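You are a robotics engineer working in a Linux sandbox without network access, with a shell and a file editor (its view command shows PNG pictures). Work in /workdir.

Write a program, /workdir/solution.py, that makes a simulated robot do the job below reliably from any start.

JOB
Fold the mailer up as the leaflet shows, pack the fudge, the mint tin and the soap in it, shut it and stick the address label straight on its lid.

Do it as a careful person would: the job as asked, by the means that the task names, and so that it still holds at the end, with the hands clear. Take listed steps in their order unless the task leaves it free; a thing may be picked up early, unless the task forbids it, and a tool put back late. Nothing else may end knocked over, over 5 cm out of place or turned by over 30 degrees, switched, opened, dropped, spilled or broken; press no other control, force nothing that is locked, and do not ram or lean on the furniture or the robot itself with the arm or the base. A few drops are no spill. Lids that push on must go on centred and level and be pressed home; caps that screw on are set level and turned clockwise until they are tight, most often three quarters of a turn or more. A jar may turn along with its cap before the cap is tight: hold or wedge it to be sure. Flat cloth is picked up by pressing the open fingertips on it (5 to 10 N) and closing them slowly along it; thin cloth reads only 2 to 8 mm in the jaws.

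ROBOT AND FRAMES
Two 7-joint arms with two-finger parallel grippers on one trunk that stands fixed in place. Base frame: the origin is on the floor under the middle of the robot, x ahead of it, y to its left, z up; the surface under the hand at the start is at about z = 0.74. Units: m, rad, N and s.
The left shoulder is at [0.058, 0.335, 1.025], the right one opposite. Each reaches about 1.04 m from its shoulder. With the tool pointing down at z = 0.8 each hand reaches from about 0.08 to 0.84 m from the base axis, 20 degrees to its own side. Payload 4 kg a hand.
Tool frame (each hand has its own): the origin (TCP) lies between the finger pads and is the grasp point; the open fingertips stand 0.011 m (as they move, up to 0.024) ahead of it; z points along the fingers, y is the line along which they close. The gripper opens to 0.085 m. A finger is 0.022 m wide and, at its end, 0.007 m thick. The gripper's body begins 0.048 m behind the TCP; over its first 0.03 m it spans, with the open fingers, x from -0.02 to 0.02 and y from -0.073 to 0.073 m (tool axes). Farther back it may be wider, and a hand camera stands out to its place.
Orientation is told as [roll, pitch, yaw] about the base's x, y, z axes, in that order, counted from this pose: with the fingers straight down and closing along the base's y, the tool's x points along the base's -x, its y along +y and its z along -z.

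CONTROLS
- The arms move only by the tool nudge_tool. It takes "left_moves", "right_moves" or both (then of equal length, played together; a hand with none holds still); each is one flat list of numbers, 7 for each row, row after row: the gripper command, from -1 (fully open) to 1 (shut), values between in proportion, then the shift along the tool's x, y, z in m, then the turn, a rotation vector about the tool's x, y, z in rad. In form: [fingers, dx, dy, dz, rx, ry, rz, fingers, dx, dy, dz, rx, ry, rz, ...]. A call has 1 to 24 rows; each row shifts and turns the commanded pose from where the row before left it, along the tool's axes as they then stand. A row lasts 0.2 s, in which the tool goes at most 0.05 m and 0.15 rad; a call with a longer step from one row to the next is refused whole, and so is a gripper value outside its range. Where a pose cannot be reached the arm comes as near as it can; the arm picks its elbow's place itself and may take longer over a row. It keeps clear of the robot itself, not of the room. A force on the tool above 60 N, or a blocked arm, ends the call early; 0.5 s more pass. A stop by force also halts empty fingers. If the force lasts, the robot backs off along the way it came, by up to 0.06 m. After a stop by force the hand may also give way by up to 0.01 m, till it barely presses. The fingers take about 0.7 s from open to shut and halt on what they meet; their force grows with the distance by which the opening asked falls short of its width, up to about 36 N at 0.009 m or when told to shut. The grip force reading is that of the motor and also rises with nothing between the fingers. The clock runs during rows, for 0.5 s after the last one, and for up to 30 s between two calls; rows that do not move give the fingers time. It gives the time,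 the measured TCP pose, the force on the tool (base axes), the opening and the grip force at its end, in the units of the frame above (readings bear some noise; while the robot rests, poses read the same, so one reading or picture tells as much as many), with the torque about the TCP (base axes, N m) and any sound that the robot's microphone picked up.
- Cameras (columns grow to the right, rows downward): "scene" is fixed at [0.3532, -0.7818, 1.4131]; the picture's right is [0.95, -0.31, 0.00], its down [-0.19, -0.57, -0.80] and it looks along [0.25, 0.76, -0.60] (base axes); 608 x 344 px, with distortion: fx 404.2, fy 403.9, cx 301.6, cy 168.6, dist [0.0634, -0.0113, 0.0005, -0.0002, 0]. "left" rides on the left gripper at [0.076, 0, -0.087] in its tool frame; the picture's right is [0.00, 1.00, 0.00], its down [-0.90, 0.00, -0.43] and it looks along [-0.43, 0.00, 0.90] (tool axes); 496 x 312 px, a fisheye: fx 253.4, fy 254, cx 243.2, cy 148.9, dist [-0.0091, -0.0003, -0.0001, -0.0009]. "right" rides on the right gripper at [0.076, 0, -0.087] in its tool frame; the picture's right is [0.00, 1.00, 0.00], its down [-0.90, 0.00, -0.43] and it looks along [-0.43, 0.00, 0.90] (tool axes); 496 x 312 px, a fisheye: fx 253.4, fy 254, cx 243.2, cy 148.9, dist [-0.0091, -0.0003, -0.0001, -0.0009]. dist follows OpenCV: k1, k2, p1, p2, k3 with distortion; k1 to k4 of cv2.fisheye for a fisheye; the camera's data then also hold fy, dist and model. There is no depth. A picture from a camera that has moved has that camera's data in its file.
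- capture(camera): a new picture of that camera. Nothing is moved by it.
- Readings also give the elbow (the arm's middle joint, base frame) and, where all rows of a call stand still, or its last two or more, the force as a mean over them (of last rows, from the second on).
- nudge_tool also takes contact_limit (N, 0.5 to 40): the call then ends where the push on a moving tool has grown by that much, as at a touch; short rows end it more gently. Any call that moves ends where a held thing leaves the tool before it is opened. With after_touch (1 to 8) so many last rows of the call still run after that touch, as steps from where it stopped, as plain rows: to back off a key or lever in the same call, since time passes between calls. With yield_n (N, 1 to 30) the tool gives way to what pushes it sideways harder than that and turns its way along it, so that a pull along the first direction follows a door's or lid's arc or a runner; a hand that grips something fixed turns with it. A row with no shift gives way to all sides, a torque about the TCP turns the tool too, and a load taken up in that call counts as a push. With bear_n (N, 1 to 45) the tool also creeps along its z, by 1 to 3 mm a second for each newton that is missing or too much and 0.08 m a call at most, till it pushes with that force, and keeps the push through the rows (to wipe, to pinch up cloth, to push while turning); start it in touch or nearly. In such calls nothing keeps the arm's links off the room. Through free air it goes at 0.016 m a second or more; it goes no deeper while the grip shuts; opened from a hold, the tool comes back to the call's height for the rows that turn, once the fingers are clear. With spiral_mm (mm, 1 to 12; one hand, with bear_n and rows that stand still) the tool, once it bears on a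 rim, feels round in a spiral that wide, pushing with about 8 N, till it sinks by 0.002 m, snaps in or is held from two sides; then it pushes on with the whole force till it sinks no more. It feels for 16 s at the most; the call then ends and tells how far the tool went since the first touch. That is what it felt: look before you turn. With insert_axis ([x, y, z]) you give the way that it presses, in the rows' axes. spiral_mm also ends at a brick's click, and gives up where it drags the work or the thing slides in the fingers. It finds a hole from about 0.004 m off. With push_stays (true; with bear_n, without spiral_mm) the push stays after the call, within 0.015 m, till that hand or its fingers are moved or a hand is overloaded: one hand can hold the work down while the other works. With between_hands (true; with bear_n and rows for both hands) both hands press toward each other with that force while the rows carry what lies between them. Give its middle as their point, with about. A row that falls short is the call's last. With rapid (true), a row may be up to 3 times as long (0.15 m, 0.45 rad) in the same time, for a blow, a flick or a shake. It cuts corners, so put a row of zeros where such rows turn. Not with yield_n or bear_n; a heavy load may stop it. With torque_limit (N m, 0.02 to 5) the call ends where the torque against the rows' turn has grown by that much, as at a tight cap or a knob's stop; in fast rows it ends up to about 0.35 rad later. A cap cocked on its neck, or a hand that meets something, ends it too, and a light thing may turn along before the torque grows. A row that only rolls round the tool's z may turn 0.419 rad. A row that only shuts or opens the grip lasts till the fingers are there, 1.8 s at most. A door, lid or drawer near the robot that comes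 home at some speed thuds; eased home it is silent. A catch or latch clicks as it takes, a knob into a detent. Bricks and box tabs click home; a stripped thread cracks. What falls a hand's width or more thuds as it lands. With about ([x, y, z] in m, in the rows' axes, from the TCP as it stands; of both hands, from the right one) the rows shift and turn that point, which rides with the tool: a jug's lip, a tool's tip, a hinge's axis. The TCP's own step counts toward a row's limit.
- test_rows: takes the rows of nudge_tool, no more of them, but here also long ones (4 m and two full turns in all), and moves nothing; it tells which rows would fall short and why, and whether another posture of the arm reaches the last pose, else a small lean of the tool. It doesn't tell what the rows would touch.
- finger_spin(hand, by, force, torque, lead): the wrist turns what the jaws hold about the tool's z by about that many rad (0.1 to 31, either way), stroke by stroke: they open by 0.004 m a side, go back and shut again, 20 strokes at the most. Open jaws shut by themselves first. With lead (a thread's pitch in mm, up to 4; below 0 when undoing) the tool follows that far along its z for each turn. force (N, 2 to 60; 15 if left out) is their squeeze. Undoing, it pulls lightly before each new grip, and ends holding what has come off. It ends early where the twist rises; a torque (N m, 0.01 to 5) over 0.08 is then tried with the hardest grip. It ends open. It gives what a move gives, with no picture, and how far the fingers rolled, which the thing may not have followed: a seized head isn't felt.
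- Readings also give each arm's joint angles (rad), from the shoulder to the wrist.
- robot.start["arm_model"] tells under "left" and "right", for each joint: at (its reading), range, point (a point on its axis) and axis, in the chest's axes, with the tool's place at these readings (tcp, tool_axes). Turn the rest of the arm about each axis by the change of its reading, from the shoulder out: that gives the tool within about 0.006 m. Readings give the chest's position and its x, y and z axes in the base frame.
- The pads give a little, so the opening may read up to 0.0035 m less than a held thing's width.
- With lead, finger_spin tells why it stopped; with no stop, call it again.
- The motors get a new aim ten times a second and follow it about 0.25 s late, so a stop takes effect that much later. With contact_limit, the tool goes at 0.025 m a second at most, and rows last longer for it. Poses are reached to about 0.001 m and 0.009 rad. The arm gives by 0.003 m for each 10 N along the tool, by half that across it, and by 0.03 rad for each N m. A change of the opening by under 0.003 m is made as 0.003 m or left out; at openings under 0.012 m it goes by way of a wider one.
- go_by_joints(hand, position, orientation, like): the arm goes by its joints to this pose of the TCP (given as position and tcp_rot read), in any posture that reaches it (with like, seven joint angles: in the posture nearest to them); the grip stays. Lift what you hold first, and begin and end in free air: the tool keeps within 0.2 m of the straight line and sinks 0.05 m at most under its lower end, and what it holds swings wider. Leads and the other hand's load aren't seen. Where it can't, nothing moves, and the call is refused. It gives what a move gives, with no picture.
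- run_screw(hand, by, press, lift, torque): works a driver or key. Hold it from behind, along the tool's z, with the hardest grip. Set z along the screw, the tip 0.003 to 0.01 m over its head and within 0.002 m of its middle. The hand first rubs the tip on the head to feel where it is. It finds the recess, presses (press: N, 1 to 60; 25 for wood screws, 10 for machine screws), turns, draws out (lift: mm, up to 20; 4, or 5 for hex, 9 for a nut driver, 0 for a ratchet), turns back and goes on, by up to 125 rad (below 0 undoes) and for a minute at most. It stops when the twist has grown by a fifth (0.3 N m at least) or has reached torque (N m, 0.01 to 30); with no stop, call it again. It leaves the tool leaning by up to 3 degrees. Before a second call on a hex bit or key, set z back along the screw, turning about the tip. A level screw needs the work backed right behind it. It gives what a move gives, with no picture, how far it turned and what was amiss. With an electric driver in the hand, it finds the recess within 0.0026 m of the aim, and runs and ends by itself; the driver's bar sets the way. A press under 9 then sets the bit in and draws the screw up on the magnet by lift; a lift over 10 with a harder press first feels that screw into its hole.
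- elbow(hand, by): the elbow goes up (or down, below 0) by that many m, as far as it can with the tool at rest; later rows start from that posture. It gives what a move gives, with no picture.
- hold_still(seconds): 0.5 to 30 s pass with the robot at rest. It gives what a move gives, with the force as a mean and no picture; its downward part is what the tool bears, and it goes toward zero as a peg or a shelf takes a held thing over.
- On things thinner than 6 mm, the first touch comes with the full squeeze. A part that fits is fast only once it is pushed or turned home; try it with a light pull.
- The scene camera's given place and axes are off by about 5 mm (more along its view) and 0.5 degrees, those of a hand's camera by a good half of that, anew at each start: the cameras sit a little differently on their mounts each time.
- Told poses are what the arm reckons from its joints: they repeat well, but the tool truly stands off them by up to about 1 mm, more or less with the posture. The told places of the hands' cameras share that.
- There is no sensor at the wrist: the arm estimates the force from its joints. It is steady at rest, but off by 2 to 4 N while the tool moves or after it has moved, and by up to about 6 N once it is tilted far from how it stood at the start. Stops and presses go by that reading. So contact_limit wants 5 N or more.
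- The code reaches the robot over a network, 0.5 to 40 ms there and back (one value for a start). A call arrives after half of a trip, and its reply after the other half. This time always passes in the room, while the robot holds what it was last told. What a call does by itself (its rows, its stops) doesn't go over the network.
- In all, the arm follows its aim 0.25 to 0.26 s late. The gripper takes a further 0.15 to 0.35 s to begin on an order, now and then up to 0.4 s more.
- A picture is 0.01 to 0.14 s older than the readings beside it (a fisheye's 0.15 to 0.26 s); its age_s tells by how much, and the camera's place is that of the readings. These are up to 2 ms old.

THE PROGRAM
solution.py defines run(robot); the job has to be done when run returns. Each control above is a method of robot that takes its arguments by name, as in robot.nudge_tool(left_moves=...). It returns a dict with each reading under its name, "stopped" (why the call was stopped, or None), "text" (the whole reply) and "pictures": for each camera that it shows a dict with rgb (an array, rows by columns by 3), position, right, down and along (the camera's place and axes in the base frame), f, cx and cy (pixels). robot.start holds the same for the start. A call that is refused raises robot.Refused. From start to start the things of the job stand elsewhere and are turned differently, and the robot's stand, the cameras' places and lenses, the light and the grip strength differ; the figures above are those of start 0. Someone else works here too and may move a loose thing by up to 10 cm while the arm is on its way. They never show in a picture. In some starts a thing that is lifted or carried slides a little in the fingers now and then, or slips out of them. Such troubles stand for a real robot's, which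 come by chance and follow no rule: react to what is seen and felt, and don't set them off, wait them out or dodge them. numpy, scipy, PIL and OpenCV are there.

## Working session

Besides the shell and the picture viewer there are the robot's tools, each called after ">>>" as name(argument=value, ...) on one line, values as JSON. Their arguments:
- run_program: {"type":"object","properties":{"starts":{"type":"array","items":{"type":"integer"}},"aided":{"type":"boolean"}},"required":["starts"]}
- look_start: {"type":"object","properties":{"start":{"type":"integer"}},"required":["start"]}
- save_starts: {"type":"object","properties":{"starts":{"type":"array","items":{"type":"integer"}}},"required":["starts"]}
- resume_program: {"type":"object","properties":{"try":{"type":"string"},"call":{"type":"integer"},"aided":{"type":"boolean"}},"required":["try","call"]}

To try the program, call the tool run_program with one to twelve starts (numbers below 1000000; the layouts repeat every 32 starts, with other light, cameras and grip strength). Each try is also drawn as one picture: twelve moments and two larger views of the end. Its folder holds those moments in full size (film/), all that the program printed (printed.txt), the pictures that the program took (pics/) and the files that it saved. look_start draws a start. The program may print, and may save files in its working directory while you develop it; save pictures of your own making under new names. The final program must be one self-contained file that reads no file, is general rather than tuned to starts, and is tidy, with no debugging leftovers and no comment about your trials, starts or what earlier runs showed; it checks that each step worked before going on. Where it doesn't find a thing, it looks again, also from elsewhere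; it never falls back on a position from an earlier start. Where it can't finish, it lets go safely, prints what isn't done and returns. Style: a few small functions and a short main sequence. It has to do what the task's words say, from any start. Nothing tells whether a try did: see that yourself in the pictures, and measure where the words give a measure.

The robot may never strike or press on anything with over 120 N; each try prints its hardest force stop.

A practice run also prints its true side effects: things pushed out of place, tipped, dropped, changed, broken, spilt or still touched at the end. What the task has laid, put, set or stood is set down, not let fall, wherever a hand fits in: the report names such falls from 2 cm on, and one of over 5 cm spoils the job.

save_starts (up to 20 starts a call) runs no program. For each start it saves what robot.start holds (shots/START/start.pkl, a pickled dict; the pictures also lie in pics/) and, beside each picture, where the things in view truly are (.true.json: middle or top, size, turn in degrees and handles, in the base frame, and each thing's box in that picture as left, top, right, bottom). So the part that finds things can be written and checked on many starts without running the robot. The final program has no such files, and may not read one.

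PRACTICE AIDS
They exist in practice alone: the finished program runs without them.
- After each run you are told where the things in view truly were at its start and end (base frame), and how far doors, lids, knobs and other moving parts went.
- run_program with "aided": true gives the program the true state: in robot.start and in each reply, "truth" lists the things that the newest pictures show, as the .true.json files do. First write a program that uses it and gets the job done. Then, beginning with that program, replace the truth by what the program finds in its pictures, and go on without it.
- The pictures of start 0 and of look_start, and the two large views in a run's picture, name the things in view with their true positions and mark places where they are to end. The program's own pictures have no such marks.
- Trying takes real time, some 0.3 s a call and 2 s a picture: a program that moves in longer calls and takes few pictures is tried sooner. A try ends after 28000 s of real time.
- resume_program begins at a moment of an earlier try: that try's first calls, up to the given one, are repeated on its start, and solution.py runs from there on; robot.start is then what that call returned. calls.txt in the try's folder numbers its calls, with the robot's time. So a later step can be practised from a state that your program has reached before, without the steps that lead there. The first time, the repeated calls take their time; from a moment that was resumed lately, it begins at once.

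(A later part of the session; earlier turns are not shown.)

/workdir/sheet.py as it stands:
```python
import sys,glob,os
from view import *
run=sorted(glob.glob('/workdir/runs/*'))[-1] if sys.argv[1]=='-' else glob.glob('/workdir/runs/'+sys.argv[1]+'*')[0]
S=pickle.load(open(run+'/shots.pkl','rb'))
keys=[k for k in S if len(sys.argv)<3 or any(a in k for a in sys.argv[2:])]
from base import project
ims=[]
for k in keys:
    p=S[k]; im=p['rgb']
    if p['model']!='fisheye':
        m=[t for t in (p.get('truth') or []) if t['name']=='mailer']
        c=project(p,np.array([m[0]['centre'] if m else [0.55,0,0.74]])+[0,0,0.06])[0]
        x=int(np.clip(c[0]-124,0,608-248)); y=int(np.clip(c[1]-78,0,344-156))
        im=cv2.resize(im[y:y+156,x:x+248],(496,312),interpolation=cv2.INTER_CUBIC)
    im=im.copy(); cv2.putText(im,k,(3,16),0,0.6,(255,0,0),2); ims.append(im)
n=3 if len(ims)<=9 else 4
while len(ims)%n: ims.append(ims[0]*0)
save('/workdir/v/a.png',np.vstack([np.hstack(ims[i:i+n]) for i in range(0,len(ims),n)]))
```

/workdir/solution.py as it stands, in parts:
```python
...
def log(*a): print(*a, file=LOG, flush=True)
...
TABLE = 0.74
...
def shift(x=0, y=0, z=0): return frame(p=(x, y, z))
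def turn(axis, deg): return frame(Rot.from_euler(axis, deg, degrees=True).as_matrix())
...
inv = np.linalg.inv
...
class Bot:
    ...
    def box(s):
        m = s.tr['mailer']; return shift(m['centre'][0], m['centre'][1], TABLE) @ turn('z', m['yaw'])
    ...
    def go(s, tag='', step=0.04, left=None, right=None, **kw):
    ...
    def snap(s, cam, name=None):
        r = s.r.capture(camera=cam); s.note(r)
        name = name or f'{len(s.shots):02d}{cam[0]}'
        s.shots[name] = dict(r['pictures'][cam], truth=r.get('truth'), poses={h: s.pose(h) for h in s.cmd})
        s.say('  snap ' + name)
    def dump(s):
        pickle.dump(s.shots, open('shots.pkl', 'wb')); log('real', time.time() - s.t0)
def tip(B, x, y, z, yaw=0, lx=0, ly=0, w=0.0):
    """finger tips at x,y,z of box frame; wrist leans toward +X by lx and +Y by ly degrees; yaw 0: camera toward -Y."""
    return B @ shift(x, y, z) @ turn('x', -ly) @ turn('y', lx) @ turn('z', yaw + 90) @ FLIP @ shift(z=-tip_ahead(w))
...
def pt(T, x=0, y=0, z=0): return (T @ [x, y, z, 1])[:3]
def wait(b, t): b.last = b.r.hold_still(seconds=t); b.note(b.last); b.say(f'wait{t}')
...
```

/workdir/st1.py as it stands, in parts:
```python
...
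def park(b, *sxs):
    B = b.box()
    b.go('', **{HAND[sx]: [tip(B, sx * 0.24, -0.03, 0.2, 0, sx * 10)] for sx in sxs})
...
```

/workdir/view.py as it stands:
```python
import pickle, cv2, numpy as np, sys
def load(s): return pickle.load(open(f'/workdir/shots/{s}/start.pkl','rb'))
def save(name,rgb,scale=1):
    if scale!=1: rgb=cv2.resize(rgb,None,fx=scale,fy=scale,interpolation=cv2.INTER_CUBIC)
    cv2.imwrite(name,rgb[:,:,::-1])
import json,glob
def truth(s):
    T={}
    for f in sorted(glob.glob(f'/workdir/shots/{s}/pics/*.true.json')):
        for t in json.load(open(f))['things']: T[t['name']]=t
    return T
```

View /workdir/v/a.png

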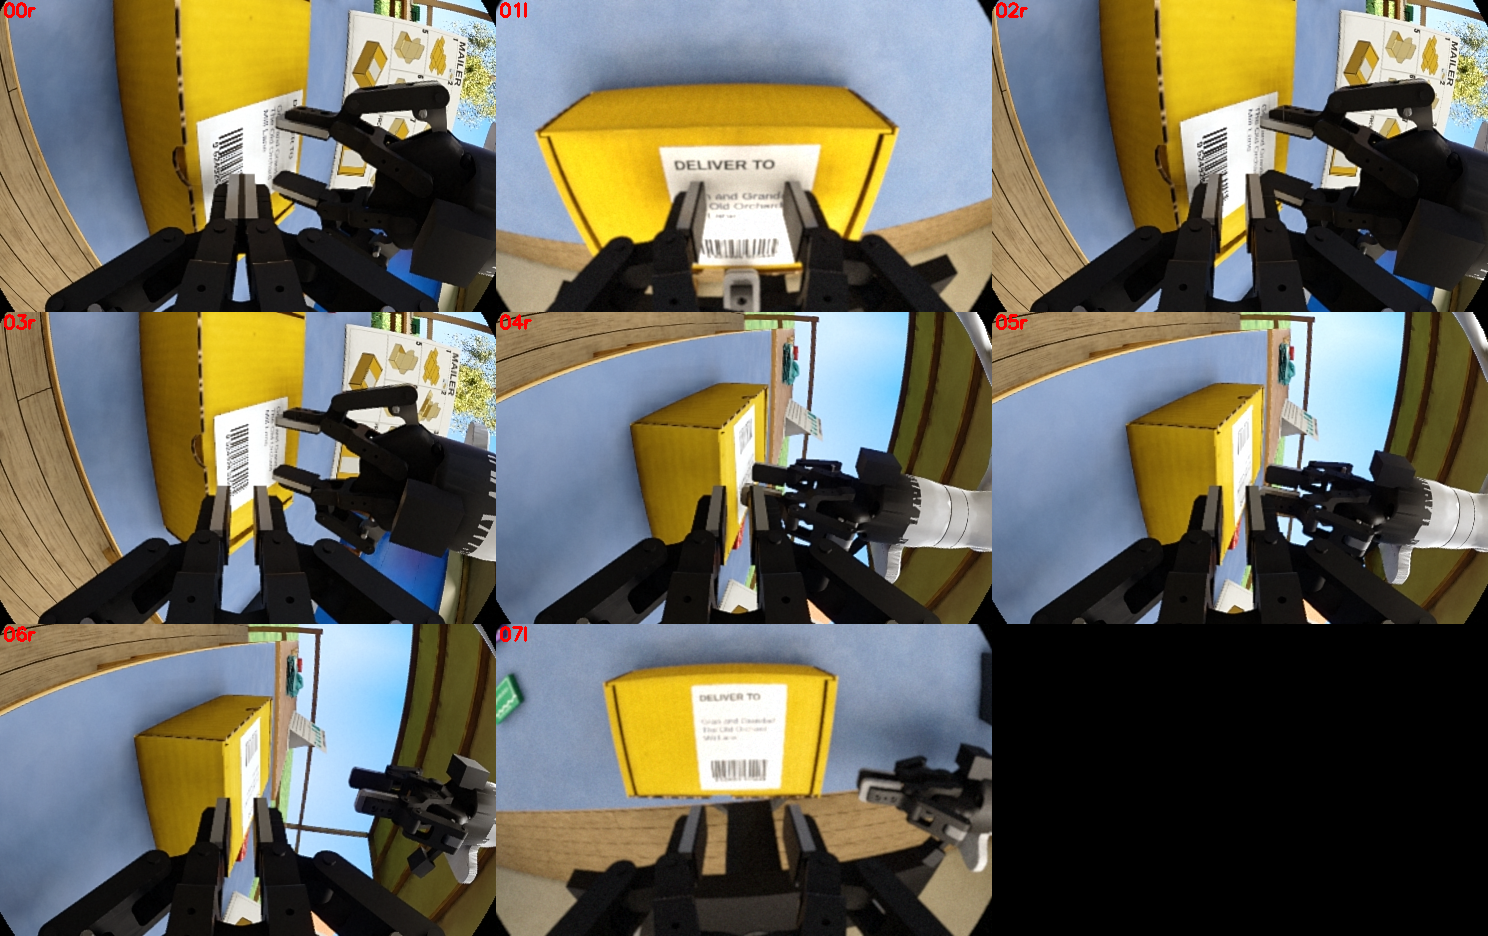

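```bash
cd /workdir && cp e8.py e_label2.py && cp runs/047_start15/solution.py e_label1_full.py
cat > e8.py <<'E'
def lab(b, n):
    t = b.seen.get(n)
    if t: log('    ', n, np.round(pt(inv(b.box()), *t['centre']) * 1000), t['yaw'], t['tilt'], 'grip', b.last['left_grip_force'])
def run(robot):
    b = Bot(robot); b.snap('left'); b.snap('scene')
    for k, (n, w) in enumerate((('mint tin', 0.048), ('soap', 0.046), ('fudge', 0.054))):
        t = b.tr[n]; yaw = (t['yaw'] - 90 + 130) % 180 - 130
        O = shift(*t['centre'][:2], TABLE) @ turn('z', yaw)
        g = tip(np.eye(4), 0, 0, 0.0055, 0, 0, -18 if k < 2 else -8, w=w)
        B = b.box()
        b.go('', left=[w + 0.025, shift(z=0.15) @ O @ g, shift(z=0.03) @ O @ g]); b.snap('left')
        b.go('down', step=0.01, left=[O @ g])
        b.go('grip', left=[w - 0.002]); lab(b, n)
        b.go('up', left=[shift(z=0.13) @ O @ g]); wait(b, 1); b.snap('left'); lab(b, n)
        D = B @ shift(0, 0.012, 0.0025 + 0.016 * k) if k < 2 else B @ shift(0, 0.004, 0.0025 + 0.032 + 0.0047) @ turn('x', 10) @ turn('z', 90)
        b.go('over', left=[B @ shift(-0.2, -0.05, 0.1) @ inv(B) @ D @ g, B @ shift(0, -0.02, 0.09) @ inv(B) @ D @ g]); lab(b, n)
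        for z in (0.02, 0.01, 0.005, 0.0): b.go(f'z{z}', step=0.02, left=[B @ shift(0, -z * 0.2, z) @ inv(B) @ D @ g])
        lab(b, n); b.snap('right')
        b.go('open', left=[w + 0.007]); lab(b, n)
        b.go('out', left=[b.cmd['left'] @ shift(z=-0.13), B @ shift(-0.2, -0.05, 0.15) @ inv(B) @ D @ g]); lab(b, n)
    park(b, -1); b.snap('left'); b.snap('right')
    b.dump()
E
./mk st1.py e8.py
```

```text
(no output)
```

>>> resume_program(try="040_start15", call=215, aided=true)

```text
start 15: the program ran to its end; ended at 483 s after 50 calls; force stops 0; side effects: none; picture: runs/050_start15/film.png
truly, at the start (base frame, m): mailer middle [0.496, 0.001, 0.741], turned -93.0 degrees; fudge middle [0.788, 0.176, 0.748], turned -34.0 degrees; mailer inside top [0.5, 0.0, 0.743], turned -93.0 degrees; mint tin middle [0.607, 0.335, 0.748], turned -76.0 degrees; soap middle [0.72, 0.339, 0.748], turned -93.0 degrees; address label middle [0.537, -0.445, 0.816], turned -80.0 degrees; mailer left inner wall middle [0.507, 0.209, 0.741], turned to 0.0 degrees (shut 90.0, open 0.0); mailer left wall top middle [0.505, 0.171, 0.741], turned to 0.0 degrees (shut 90.0, open 0.0); mailer left outer wall middle [0.503, 0.133, 0.741], turned to -0.0 degrees (shut 90.0, open 0.0); mailer left back ear middle [0.594, 0.117, 0.741], turned to 0.0 degrees (shut 90.0, open 0.0); mailer left front ear middle [0.41, 0.126, 0.741], turned to -0.0 degrees (shut 90.0, open 0.0); mailer right front ear middle [0.398, -0.116, 0.741], turned to -0.0 degrees (shut 90.0, open 0.0); mailer right outer wall middle [0.49, -0.132, 0.741], turned to -0.0 degrees (shut 90.0, open 0.0); mailer right wall top middle [0.488, -0.17, 0.741], turned to 0.0 degrees (shut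 90.0, open 0.0); mailer right inner wall middle [0.486, -0.207, 0.741], turned to 0.0 degrees (shut 90.0, open 0.0); mailer left lid wing middle [0.687, 0.104, 0.741], turned to 0.0 degrees (shut 90.0, open 0.0)
truly, at the end (base frame, m): mailer middle [0.523, 0.008, 0.741], turned -94.0 degrees; fudge middle [0.788, 0.176, 0.748], turned -34.0 degrees; mailer inside top [0.527, 0.007, 0.743], turned -94.0 degrees; mint tin middle [0.533, 0.008, 0.751], turned 176.0 degrees; soap middle [0.533, 0.008, 0.767], turned 175.0 degrees; address label middle [0.537, -0.445, 0.816], turned -80.0 degrees; mailer right lid wing middle [0.572, -0.109, 0.868], turned to 0.0 degrees (shut 90.0, open 0.0); mailer left lid wing middle [0.59, 0.116, 0.868], turned to -1.4 degrees (shut 90.0, open 0.0); mailer left wall top middle [0.53, 0.103, 0.81], turned to 90.6 degrees (shut 90.0, open 0.0); mailer right wall top middle [0.515, -0.087, 0.811], turned to 88.6 degrees (shut 90.0, open 0.0); mailer left outer wall middle [0.53, 0.106, 0.776], turned to 89.6 degrees (shut 90.0, open 0.0); mailer right outer wall middle [0.515, -0.091, 0.776], turned to 89.6 degrees (shut 90.0, open 0.0); mailer left inner wall middle [0.53, 0.099, 0.776], turned to 88.8 degrees (shut 90.0, open 0.0); mailer right inner wall middle [0.516, -0.083, 0.777], turned to 90.8 degrees (shut 90.0, open 0.0); mailer tuck flap middle [0.579, 0.003, 0.956], turned to -0.0 degrees (shut 90.0, open 0.0); mailer lid middle [0.58, 0.003, 0.868], turned to -0.1 degrees (shut 90.0, open 0.0)
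truly, parts that move: mailer left inner wall turns from 90 (shut) to 0 (open) degrees: 0 at the start, 0 to 88.8 on the way, 88.8 at the end; mailer left wall top turns from 90 (shut) to 0 (open) degrees: 0 at the start, 0 to 90.6 on the way, 90.6 at the end; mailer left outer wall turns from 90 (shut) to 0 (open) degrees: -0 at the start, -0 to 89.6 on the way, 89.6 at the end; mailer left back ear turns from 90 (shut) to 0 (open) degrees: 0 at the start, 0 to 0 on the way, 0 at the end; mailer left front ear turns from 90 (shut) to 0 (open) degrees: -0 at the start, -0 to -0 on the way, -0 at the end; mailer right front ear turns from 90 (shut) to 0 (open) degrees: -0 at the start, -0 to -0 on the way, -0 at the end; mailer right outer wall turns from 90 (shut) to 0 (open) degrees: -0 at the start, -0 to 89.6 on the way, 89.6 at the end; mailer right wall top turns from 90 (shut) to 0 (open) degrees: 0 at the start, 0 to 88.6 on the way, 88.6 at the end
```

```bash
cd /workdir && ./lg | grep -v snap; python3 sheet.py -
```

```text
down t414 l:e0.6,0.7,-0.1 F-1,-0,1 w74
grip t416 l:e0.7,0.6,0.0 F-1,-1,1 w48
     mint tin [-333.   62.    8.] -76.0 0 grip 3.1
up t417 l:e0.1,-0.2,-0.5 F-0,0,-2 w48
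wait1 t418
     mint tin [-332.   62.  138.] -76.0 0 grip 3.6
over t424 l:e-0.7,1.9,0.1 F-1,-1,-1 w48 B=91 F=90
     mint tin [ -1.  -9. 101.] 176.0 0 grip 2.5
z0.02 t426 l:e-1.4,1.0,0.1 F0,0,-1 w48
z0.01 t427 l:e-1.8,0.7,-1.0 F-1,0,0 w48
z0.005 t427 l:e-1.4,1.4,-0.5 F-1,0,2 w48
z0.0 t428 l:e-1.2,1.4,0.2 F0,-1,2 w48
     mint tin [-1. 10. 11.] 176.0 0 grip 2.8
open t429 l:e-1.2,1.4,0.3 F0,-1,2 w55
     mint tin [-1. 10. 11.] 176.0 0 grip 0.0
out t432 l:e0.1,0.6,1.2 F0,-1,-0 w55
     mint tin [-1. 10. 11.] 176.0 0 grip 0.0
down t438 l:e0.4,-0.6,0.4 F-1,0,1 w71
grip t443 l:e0.5,-0.4,1.5 F-1,-1,1 w46
     soap [-344.  174.    8.] -93.0 0 grip 4.6
up t444 l:e0.5,-0.8,-0.3 F-0,-1,-2 w46
wait1 t446
     soap [-344.  174.  137.] -94.0 0 grip 4.1
over t451 l:e-0.9,1.3,0.4 F-1,0,-2 w46
     soap [ -1.  -9. 116.] 175.0 0 grip 3.7
z0.02 t452 l:e-1.9,1.3,0.2 F-1,-1,0 w46
z0.01 t453 l:e-0.8,1.0,-0.3 F-1,0,-1 w46
z0.005 t454 l:e-1.6,1.2,-0.5 F-1,0,0 w46
z0.0 t455 l:e-1.3,1.1,1.5 F1,0,3 w46
     soap [-1. 10. 27.] 176.0 0 grip 4.4
open t456 l:e-1.5,1.0,-0.8 F1,-1,2 w53
     soap [-1. 10. 27.] 175.0 0 grip 0.1
out t459 l:e-0.2,0.4,1.1 F0,-2,0 w53
     soap [-1. 10. 27.] 175.0 0 grip 0.0
   >> left hand out of reach, approached as far as the arm can: row 9 (row 9: joint 7 at its end (1 is at the shoulder); short by 0.035 m and 0.07 rad)
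   >> left hand out of reach, approached as far as the arm can: row 3 (row 3: joint 7 at its end (1 is at the shoulder); short by 0.004 m and 0.0 rad)
down t463 l:e0.0,0.0,0.0 F-0,0,1 w80
grip t464 l:e0.0,0.0,0.0 F-1,0,1 w52
     fudge [-186.  253.    8.] -34.0 0 grip 0.0
   >> left hand out of reach, approached as far as the arm can: row 1 (row 1: joint 7 at its end (1 is at the shoulder); short by 0.029 m and 0.052 rad)
up t465 l:e0.0,0.0,0.0 F-2,-1,0 w52
wait1 t467
     fudge [-186.  253.    8.] -34.0 0 grip 0.1
over t472 l:e-0.6,0.2,-0.8 F0,0,-1 w52
     fudge [-186.  253.    8.] -34.0 0 grip 0.1
z0.02 t473 l:e-0.3,0.4,-0.7 F0,-0,2 w52
z0.01 t474 l:e-0.6,-0.4,-0.8 F-0,1,1 w52
z0.005 t474 l:e-0.0,0.3,-0.1 F-1,-1,0 w52
z0.0 t475 l:e0.2,0.7,-0.8 F-0,-1,1 w52
     fudge [-186.  253.    8.] -34.0 0 grip 0.0
open t476 l:e-0.0,0.4,-0.3 F-2,-0,1 w62
     fudge [-186.  253.    8.] -34.0 0 grip 0.0
out t480 l:e-0.3,-0.2,-0.1 F-1,-2,0 w62
     fudge [-186.  253.    8.] -34.0 0 grip 0.0
real 60.870678186416626
```

View /workdir/v/a.png

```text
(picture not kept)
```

```bash
cd /workdir
python3 - <<'E'
s=open('/workdir/e8.py').read()
s=s.replace("yaw = (t['yaw'] - 90 + 130) % 180 - 130","yaw = (t['yaw'] - 90 + 80) % 180 - 80\n        if k < 2: continue")
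s=s.replace("-18 if k < 2 else -8","-18 if k < 2 else 12")
s=s.replace("left=[w + 0.025, shift(z=0.15) @ O @ g","left=[w + 0.025, shift(z=0.12) @ O @ g")
open('/workdir/e8.py','w').write(s)
E
cp e8.py e_pack.py; ./mk st1.py e8.py; tail -1 runs/050_start15/calls.txt
```

```text
265 483.2 s capture
```

>>> resume_program(try="050_start15", call=265, aided=true)

```text
start 15: the program ran to its end; ended at 508 s after 20 calls; force stops 0; side effects: fudge was let fall 4 cm into its place; picture: runs/051_start15/film.png
truly, at the start (base frame, m): mailer middle [0.496, 0.001, 0.741], turned -93.0 degrees; fudge middle [0.788, 0.176, 0.748], turned -34.0 degrees; mailer inside top [0.5, 0.0, 0.743], turned -93.0 degrees; mint tin middle [0.607, 0.335, 0.748], turned -76.0 degrees; soap middle [0.72, 0.339, 0.748], turned -93.0 degrees; address label middle [0.537, -0.445, 0.816], turned -80.0 degrees; mailer left inner wall middle [0.507, 0.209, 0.741], turned to 0.0 degrees (shut 90.0, open 0.0); mailer left wall top middle [0.505, 0.171, 0.741], turned to 0.0 degrees (shut 90.0, open 0.0); mailer left outer wall middle [0.503, 0.133, 0.741], turned to -0.0 degrees (shut 90.0, open 0.0); mailer left back ear middle [0.594, 0.117, 0.741], turned to 0.0 degrees (shut 90.0, open 0.0); mailer left front ear middle [0.41, 0.126, 0.741], turned to -0.0 degrees (shut 90.0, open 0.0); mailer right front ear middle [0.398, -0.116, 0.741], turned to -0.0 degrees (shut 90.0, open 0.0); mailer right outer wall middle [0.49, -0.132, 0.741], turned to -0.0 degrees (shut 90.0, open 0.0); mailer right wall top middle [0.488, -0.17, 0.741], turned to 0.0 degrees (shut 90.0, open 0.0); mailer right inner wall middle [0.486, -0.207, 0.741], turned to 0.0 degrees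 (shut 90.0, open 0.0); mailer left lid wing middle [0.687, 0.104, 0.741], turned to 0.0 degrees (shut 90.0, open 0.0)
truly, at the end (base frame, m): mailer middle [0.418, -0.063, 0.741], turned -55.0 degrees; mailer inside top [0.421, -0.061, 0.743], turned -55.0 degrees; mint tin middle [0.425, -0.049, 0.751], turned -146.0 degrees; soap middle [0.426, -0.049, 0.767], turned -147.0 degrees; address label middle [0.537, -0.445, 0.816], turned -80.0 degrees; mailer right lid wing middle [0.524, -0.126, 0.868], turned to 0.0 degrees (shut 90.0, open 0.0); mailer right wall top middle [0.473, -0.141, 0.811], turned to 88.5 degrees (shut 90.0, open 0.0); mailer left lid wing middle [0.393, 0.057, 0.867], turned to 1.4 degrees (shut 90.0, open 0.0); mailer tuck flap middle [0.46, -0.034, 0.954], turned to -24.4 degrees (shut 90.0, open 0.0); mailer right outer wall middle [0.475, -0.144, 0.776], turned to 89.6 degrees (shut 90.0, open 0.0); mailer right inner wall middle [0.471, -0.138, 0.777], turned to 90.9 degrees (shut 90.0, open 0.0); mailer left wall top middle [0.363, 0.015, 0.81], turned to 90.5 degrees (shut 90.0, open 0.0); mailer lid middle [0.459, -0.034, 0.867], turned to 6.9 degrees (shut 90.0, open 0.0); mailer left outer wall middle [0.361, 0.017, 0.776], turned to 89.6 degrees (shut 90.0, open 0.0); mailer left inner wall middle [0.365, 0.011, 0.776], turned to 88.9 degrees (shut 90.0, open 0.0); mailer front wall middle [0.37, -0.097, 0.776], turned to 90.2 degrees (shut 90.0, open 0.0)
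truly, parts that move: mailer left inner wall turns from 90 (shut) to 0 (open) degrees: 0 at the start, 0 to 88.9 on the way, 88.9 at the end; mailer left wall top turns from 90 (shut) to 0 (open) degrees: 0 at the start, 0 to 90.6 on the way, 90.5 at the end; mailer left outer wall turns from 90 (shut) to 0 (open) degrees: -0 at the start, -0 to 89.6 on the way, 89.6 at the end; mailer left back ear turns from 90 (shut) to 0 (open) degrees: 0 at the start, 0 to 0 on the way, 0 at the end; mailer left front ear turns from 90 (shut) to 0 (open) degrees: -0 at the start, -0 to -0 on the way, -0 at the end; mailer right front ear turns from 90 (shut) to 0 (open) degrees: -0 at the start, -0 to -0 on the way, -0 at the end; mailer right outer wall turns from 90 (shut) to 0 (open) degrees: -0 at the start, -0 to 89.6 on the way, 89.6 at the end; mailer right wall top turns from 90 (shut) to 0 (open) degrees: 0 at the start, 0 to 88.6 on the way, 88.5 at the end
```

```bash
cd /workdir && ./lg | grep -v snap
```

```text
down t490 l:e-0.3,-0.1,0.7 F1,0,1 w80
grip t492 l:e-0.3,-0.1,0.9 F0,0,2 w54
     fudge [-186.  254.    8.] -34.0 0 grip 3.7
up t493 l:e-0.4,0.3,1.3 F1,-0,-1 w54
wait1 t494
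     fudge [-186.  254.  138.] -34.0 0 grip 3.2
over t498 l:e-0.4,-0.3,-0.7 F-1,1,-1 w54 | (0.417, -0.063, -54.0, 0) Lid=1 Lw=1
     fudge [ -7. 114. 135.] -94.0 10 grip 3.6
z0.02 t499 l:e0.0,0.1,9.8 F-1,5,11 w54 | (0.418, -0.063, -55.0, 0) Lid=13 T=-39
z0.01 t500 l:e0.0,-0.5,-0.3 F0,1,-1 w54 | (0.418, -0.063, -55.0, 2) Lid=7 T=-26
z0.005 t501 l:e-0.5,-1.0,0.4 F-0,-1,-1 w54 | (0.418, -0.063, -55.0, 1)
z0.0 t502 l:e0.0,0.3,0.5 F-1,-0,0 w54 | (0.418, -0.063, -55.0, 0)
     fudge [  4. 129.  47.] -95.0 11 grip 3.6
open t503 l:e0.0,0.3,0.5 F-1,-0,1 w61
     fudge [  4. 129.   8.] -94.0 0 grip 0.0
out t506 l:e-0.3,-0.8,0.2 F0,-0,1 w61 F=90 T=-24
     fudge [  4. 129.   8.] -94.0 0 grip 0.0
real 31.253729820251465
```

```bash
cd /workdir && ls && cat base.py && cat dev.py
```

```text
base.py
clear.py
dev.py
e1.py
e2.py
e3.py
e4.py
e5.py
e6.py
e7.py
e8.py
e9.py
e_label1_full.py
e_label2.py
e_pack.py
lg
log.txt
mk
mock.py
model.py
mv0.py
outline.py
pics
runs
sheet.py
shots
shots.pkl
solution.py
st1.py
start0
v
view.py
import numpy as np, cv2, pickle
from scipy.spatial.transform import Rotation as Rot

DOWN = np.diag([-1.0, 1.0, -1.0])
def rpy_to_R(rpy): return Rot.from_euler('xyz', rpy).as_matrix() @ DOWN
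def R_to_rpy(R): return Rot.from_matrix(R @ DOWN).as_euler('xyz')
def unit(v):
    v = np.asarray(v, float); return v / np.linalg.norm(v)
def Kof(p): return np.array([[p['f'], 0, p['cx']], [0, p['fy'], p['cy']], [0, 0, 1.0]])
def axes(p): return np.array([p['right'], p['down'], p['along']], float)
def project(p, P):
    P = np.asarray(P, float)
    c = (P - p['position']) @ axes(p).T
    x, y, z = c[..., 0], c[..., 1], c[..., 2]
    k = p['dist']
    if p['model'] == 'fisheye':
        r = np.hypot(x, y) + 1e-12
        t = np.arctan2(r, z); t2 = t * t
        s = t * (1 + t2 * (k[0] + t2 * (k[1] + t2 * (k[2] + t2 * k[3])))) / r
        u, v = x * s, y * s
        ok = t < 1.3
    else:
        ok = z > 0.02
        z = np.where(ok, z, 1)
        a, b = x / z, y / z; r2 = a * a + b * b
        ok &= r2 < 1.5
        g = 1 + r2 * (k[0] + r2 * (k[1] + r2 * k[4]))
        u = a * g + 2 * k[2] * a * b + k[3] * (r2 + 2 * a * a)
        v = b * g + k[2] * (r2 + 2 * b * b) + 2 * k[3] * a * b
    out = np.stack([p['f'] * u + p['cx'], p['fy'] * v + p['cy']], -1)
    out[~ok] = -1e4
    return out
def rays(p, uv):
    uv = np.asarray(uv, float).reshape(-1, 1, 2)
    d = np.asarray(p['dist'], float)
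    n = cv2.fisheye.undistortPoints(uv, Kof(p), d) if p['model'] == 'fisheye' else cv2.undistortPoints(uv, Kof(p), d)
    n = np.c_[n.reshape(-1, 2), np.ones(len(uv))]
    r = n @ axes(p)
    return r / np.linalg.norm(r, axis=1)[:, None]
def on_plane(p, uv, z):
    r = rays(p, uv); o = np.asarray(p['position'])
    return o + r * ((z - o[2]) / r[:, 2])[:, None]
def ortho(p, origin, ex, ey, w, h, res):
    i, j = np.meshgrid(np.arange(w), np.arange(h))
    P = np.asarray(origin) + res * (i[..., None] * np.asarray(ex) + j[..., None] * np.asarray(ey))
    m = project(p, P).astype(np.float32)
    return cv2.remap(p['rgb'], m[..., 0], m[..., 1], cv2.INTER_CUBIC)
import time, re
LOG = open('log.txt', 'w')
def log(*a): print(*a, file=LOG, flush=True)
np.set_printoptions(precision=4, suppress=True, linewidth=200)
CAM_P = np.array([0.076, 0, -0.087])
CAM_R = np.array([[0, 1, 0], [-0.9023, 0, -0.4312], [-0.4312, 0, 0.9023]])
TABLE = 0.74
rad = np.radians
def frame(R=np.eye(3), p=(0, 0, 0)):
    T = np.eye(4); T[:3, :3] = R; T[:3, 3] = p; return T
def shift(x=0, y=0, z=0): return frame(p=(x, y, z))
def turn(axis, deg): return frame(Rot.from_euler(axis, deg, degrees=True).as_matrix())
FLIP = frame(DOWN)
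inv = np.linalg.inv
def tip_ahead(w): return np.sqrt(0.0575 ** 2 - (w / 2 - 0.0057) ** 2) - 0.033
def blend(A, B, t):
    w = Rot.from_matrix(A[:3, :3].T @ B[:3, :3]).as_rotvec()
    return frame(A[:3, :3] @ Rot.from_rotvec(w * t).as_matrix(), A[:3, 3] + t * (B[:3, 3] - A[:3, 3]))
def apart(A, B): return np.linalg.norm(A[:3, 3] - B[:3, 3]), Rot.from_matrix(A[:3, :3].T @ B[:3, :3]).magnitude()
SHORT = {'front wall': 'F', 'back wall': 'B', 'lid': 'Lid', 'tuck flap': 'T'}
for a in ('left', 'right'):
    for k, v in {'front ear': 'fe', 'back ear': 'be', 'outer wall': 'o', 'wall top': 't', 'inner wall': 'i', 'lid wing': 'w'}.items():
        SHORT[a + ' ' + k] = a[0].upper() + v
class Bot:
    def __init__(s, robot):
        s.r = robot; s.last = robot.start; s.shots = {}; s.tr = {}; s.told = {}
        s.cmd = {h: s.pose(h) for h in ('left', 'right')}
        s.w = {h: min(0.085, s.last[h + '_opening']) if s.last[h + '_opening'] > 0.005 else 0 for h in s.cmd}
        s.note(s.last); s.t0 = time.time()
    def note(s, r):
        s.seen = {t['name']: t for t in r.get('truth', [])}; s.tr.update(s.seen)
    def box(s):
        m = s.tr['mailer']; return shift(m['centre'][0], m['centre'][1], TABLE) @ turn('z', m['yaw'])
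    def pose(s, h): return frame(rpy_to_R(s.last[h + '_tcp_rot']), s.last[h + '_position'])
    def path(s, h, way, step):
        out = []; A = s.cmd[h]; w = s.w[h]
        for B in way:
            if np.isscalar(B):
                w = B; out.append((w, A)); continue
            d, a = apart(A, B); n = int(max(1, np.ceil(d / step), np.ceil(a / min(0.14, step * 8))))
            out += [(w, blend(A, B, (i + 1) / n)) for i in range(n)]; A = B
        return out
    def go(s, tag='', step=0.04, left=None, right=None, **kw):
        todo = {h: s.path(h, w, step) for h, w in (('left', left), ('right', right)) if w is not None}; hands = list(todo)
        while any(todo.values()):
            n = min(24, max(map(len, todo.values()))); rows = {}; was = dict(s.cmd)
            for h in todo:
                rows[h + '_moves'] = R = []
                for i in range(n):
                    s.w[h], Q = todo[h][i] if i < len(todo[h]) else (s.w[h], s.cmd[h])
                    D = inv(s.cmd[h]) @ Q; s.cmd[h] = Q
                    R += map(float, [1 - 2 * s.w[h] / 0.085, *D[:3, 3], *Rot.from_matrix(D[:3, :3]).as_rotvec()])
            s.last = s.r.nudge_tool(**rows, **kw); s.extra()
            why = s.last['stopped'] or ''
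            if why or 'out of reach' in s.last['text']:
                for h in todo: s.cmd[h] = s.pose(h)
                if 'left the tool' not in why: break
                k = int(re.search(r'in row (\d+)', s.last['text'])[1]) - 1
                for h in todo:
                    rest = todo[h][k:] or todo[h][-1:]
                    todo[h] = [(rest[0][0], Q) for _, Q in s.path(h, [rest[0][1]], step)] + rest[1:] if rest else []
            else: todo = {h: t[n:] for h, t in todo.items()}
        s.note(s.last)
        if tag: s.say(tag, hands)
    def extra(s):
        for l in s.last['text'].split('\n'):
            if not l.startswith(('time_s', 'left_', 'right_', 'chest', 'left joints allow', 'right joints allow')): log('   >>', l[:300])
    def say(s, tag, hands=()):
        o = f"{tag} t{s.last['time_s']:.0f}"
        for h in hands:
            P = s.pose(h); o += f" {h[0]}:e" + ','.join(f'{v:.1f}' for v in (P - s.cmd[h])[:3, 3] * 1000) + ' F' + ','.join(f'{v:.0f}' for v in s.last[h + '_ft_force']) + f" w{s.last[h + '_opening'] * 1000:.0f}" + (f" elb{np.round(s.last[h + '_elbow'], 2)}" if s.last.get(h + '_elbow', [2] * 3)[2] < 1.0 else '')
        m = s.seen.get('mailer')
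        now = {SHORT[k[7:]]: t['now'] for k, t in s.seen.items() if 'now' in t}
        if m:
            v = (m['centre'][0], m['centre'][1], m['yaw'], m['tilt'])
            if v != s.told.get('m'): o += f" | {v}"; s.told['m'] = v
        for k, v in sorted(now.items()):
            if abs(v - s.told.get(k, 0)) > 0.9: o += f" {k}={v:.0f}"; s.told[k] = v
        log(o)
    def snap(s, cam, name=None):
        r = s.r.capture(camera=cam); s.note(r)
        name = name or f'{len(s.shots):02d}{cam[0]}'
        s.shots[name] = dict(r['pictures'][cam], truth=r.get('truth'), poses={h: s.pose(h) for h in s.cmd})
        s.say('  snap ' + name)
    def dump(s):
        pickle.dump(s.shots, open('shots.pkl', 'wb')); log('real', time.time() - s.t0)
def tip(B, x, y, z, yaw=0, lx=0, ly=0, w=0.0):
    """finger tips at x,y,z of box frame; wrist leans toward +X by lx and +Y by ly degrees; yaw 0: camera toward -Y."""
    return B @ shift(x, y, z) @ turn('x', -ly) @ turn('y', lx) @ turn('z', yaw + 90) @ FLIP @ shift(z=-tip_ahead(w))
def fold(a): return turn('y', -a)
ZH = 0.00125
def wallH(sy): return shift(0, sy * 0.059, ZH) @ turn('z', sy * 90)
def sideH(sx): return shift(sx * 0.0983, 0, ZH) @ turn('z', 90 - sx * 90)
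def earH(sx, sy, a): return wallH(sy) @ fold(a) @ shift(0, -sx * sy * 0.095) @ turn('z', -sx * sy * 90)
def pt(T, x=0, y=0, z=0): return (T @ [x, y, z, 1])[:3]
def wait(b, t): b.last = b.r.hold_still(seconds=t); b.note(b.last); b.say(f'wait{t}')
def lift(b, h, H, y, L, flip, to=90, r=None):
    """H hinge frame in base; flip=+1 camera toward hinge -y."""
    def Q(a, r, dz=0): return H @ shift(r * np.cos(rad(a)) + 0.0075, y, r * np.sin(rad(a)) - ZH - 0.0006 + dz) @ turn('z', flip * 90) @ FLIP @ shift(z=-tip_ahead(0))
    b.go('', **{h: [0.0, Q(0, L + 0.008, 0.1), Q(0, L + 0.008, 0.01)]})
    b.go('down', step=0.004, **{h: [Q(0, L + 0.008)]})
    b.go('in', step=0.003, **{h: [Q(0, L - 0.002)]})
    b.go('lifted', **{h: [Q(k, L - 0.002, -np.interp(k, [30, 90], [0, 0.012])) for k in range(5, to + 1, 5)]})
    return Q
```

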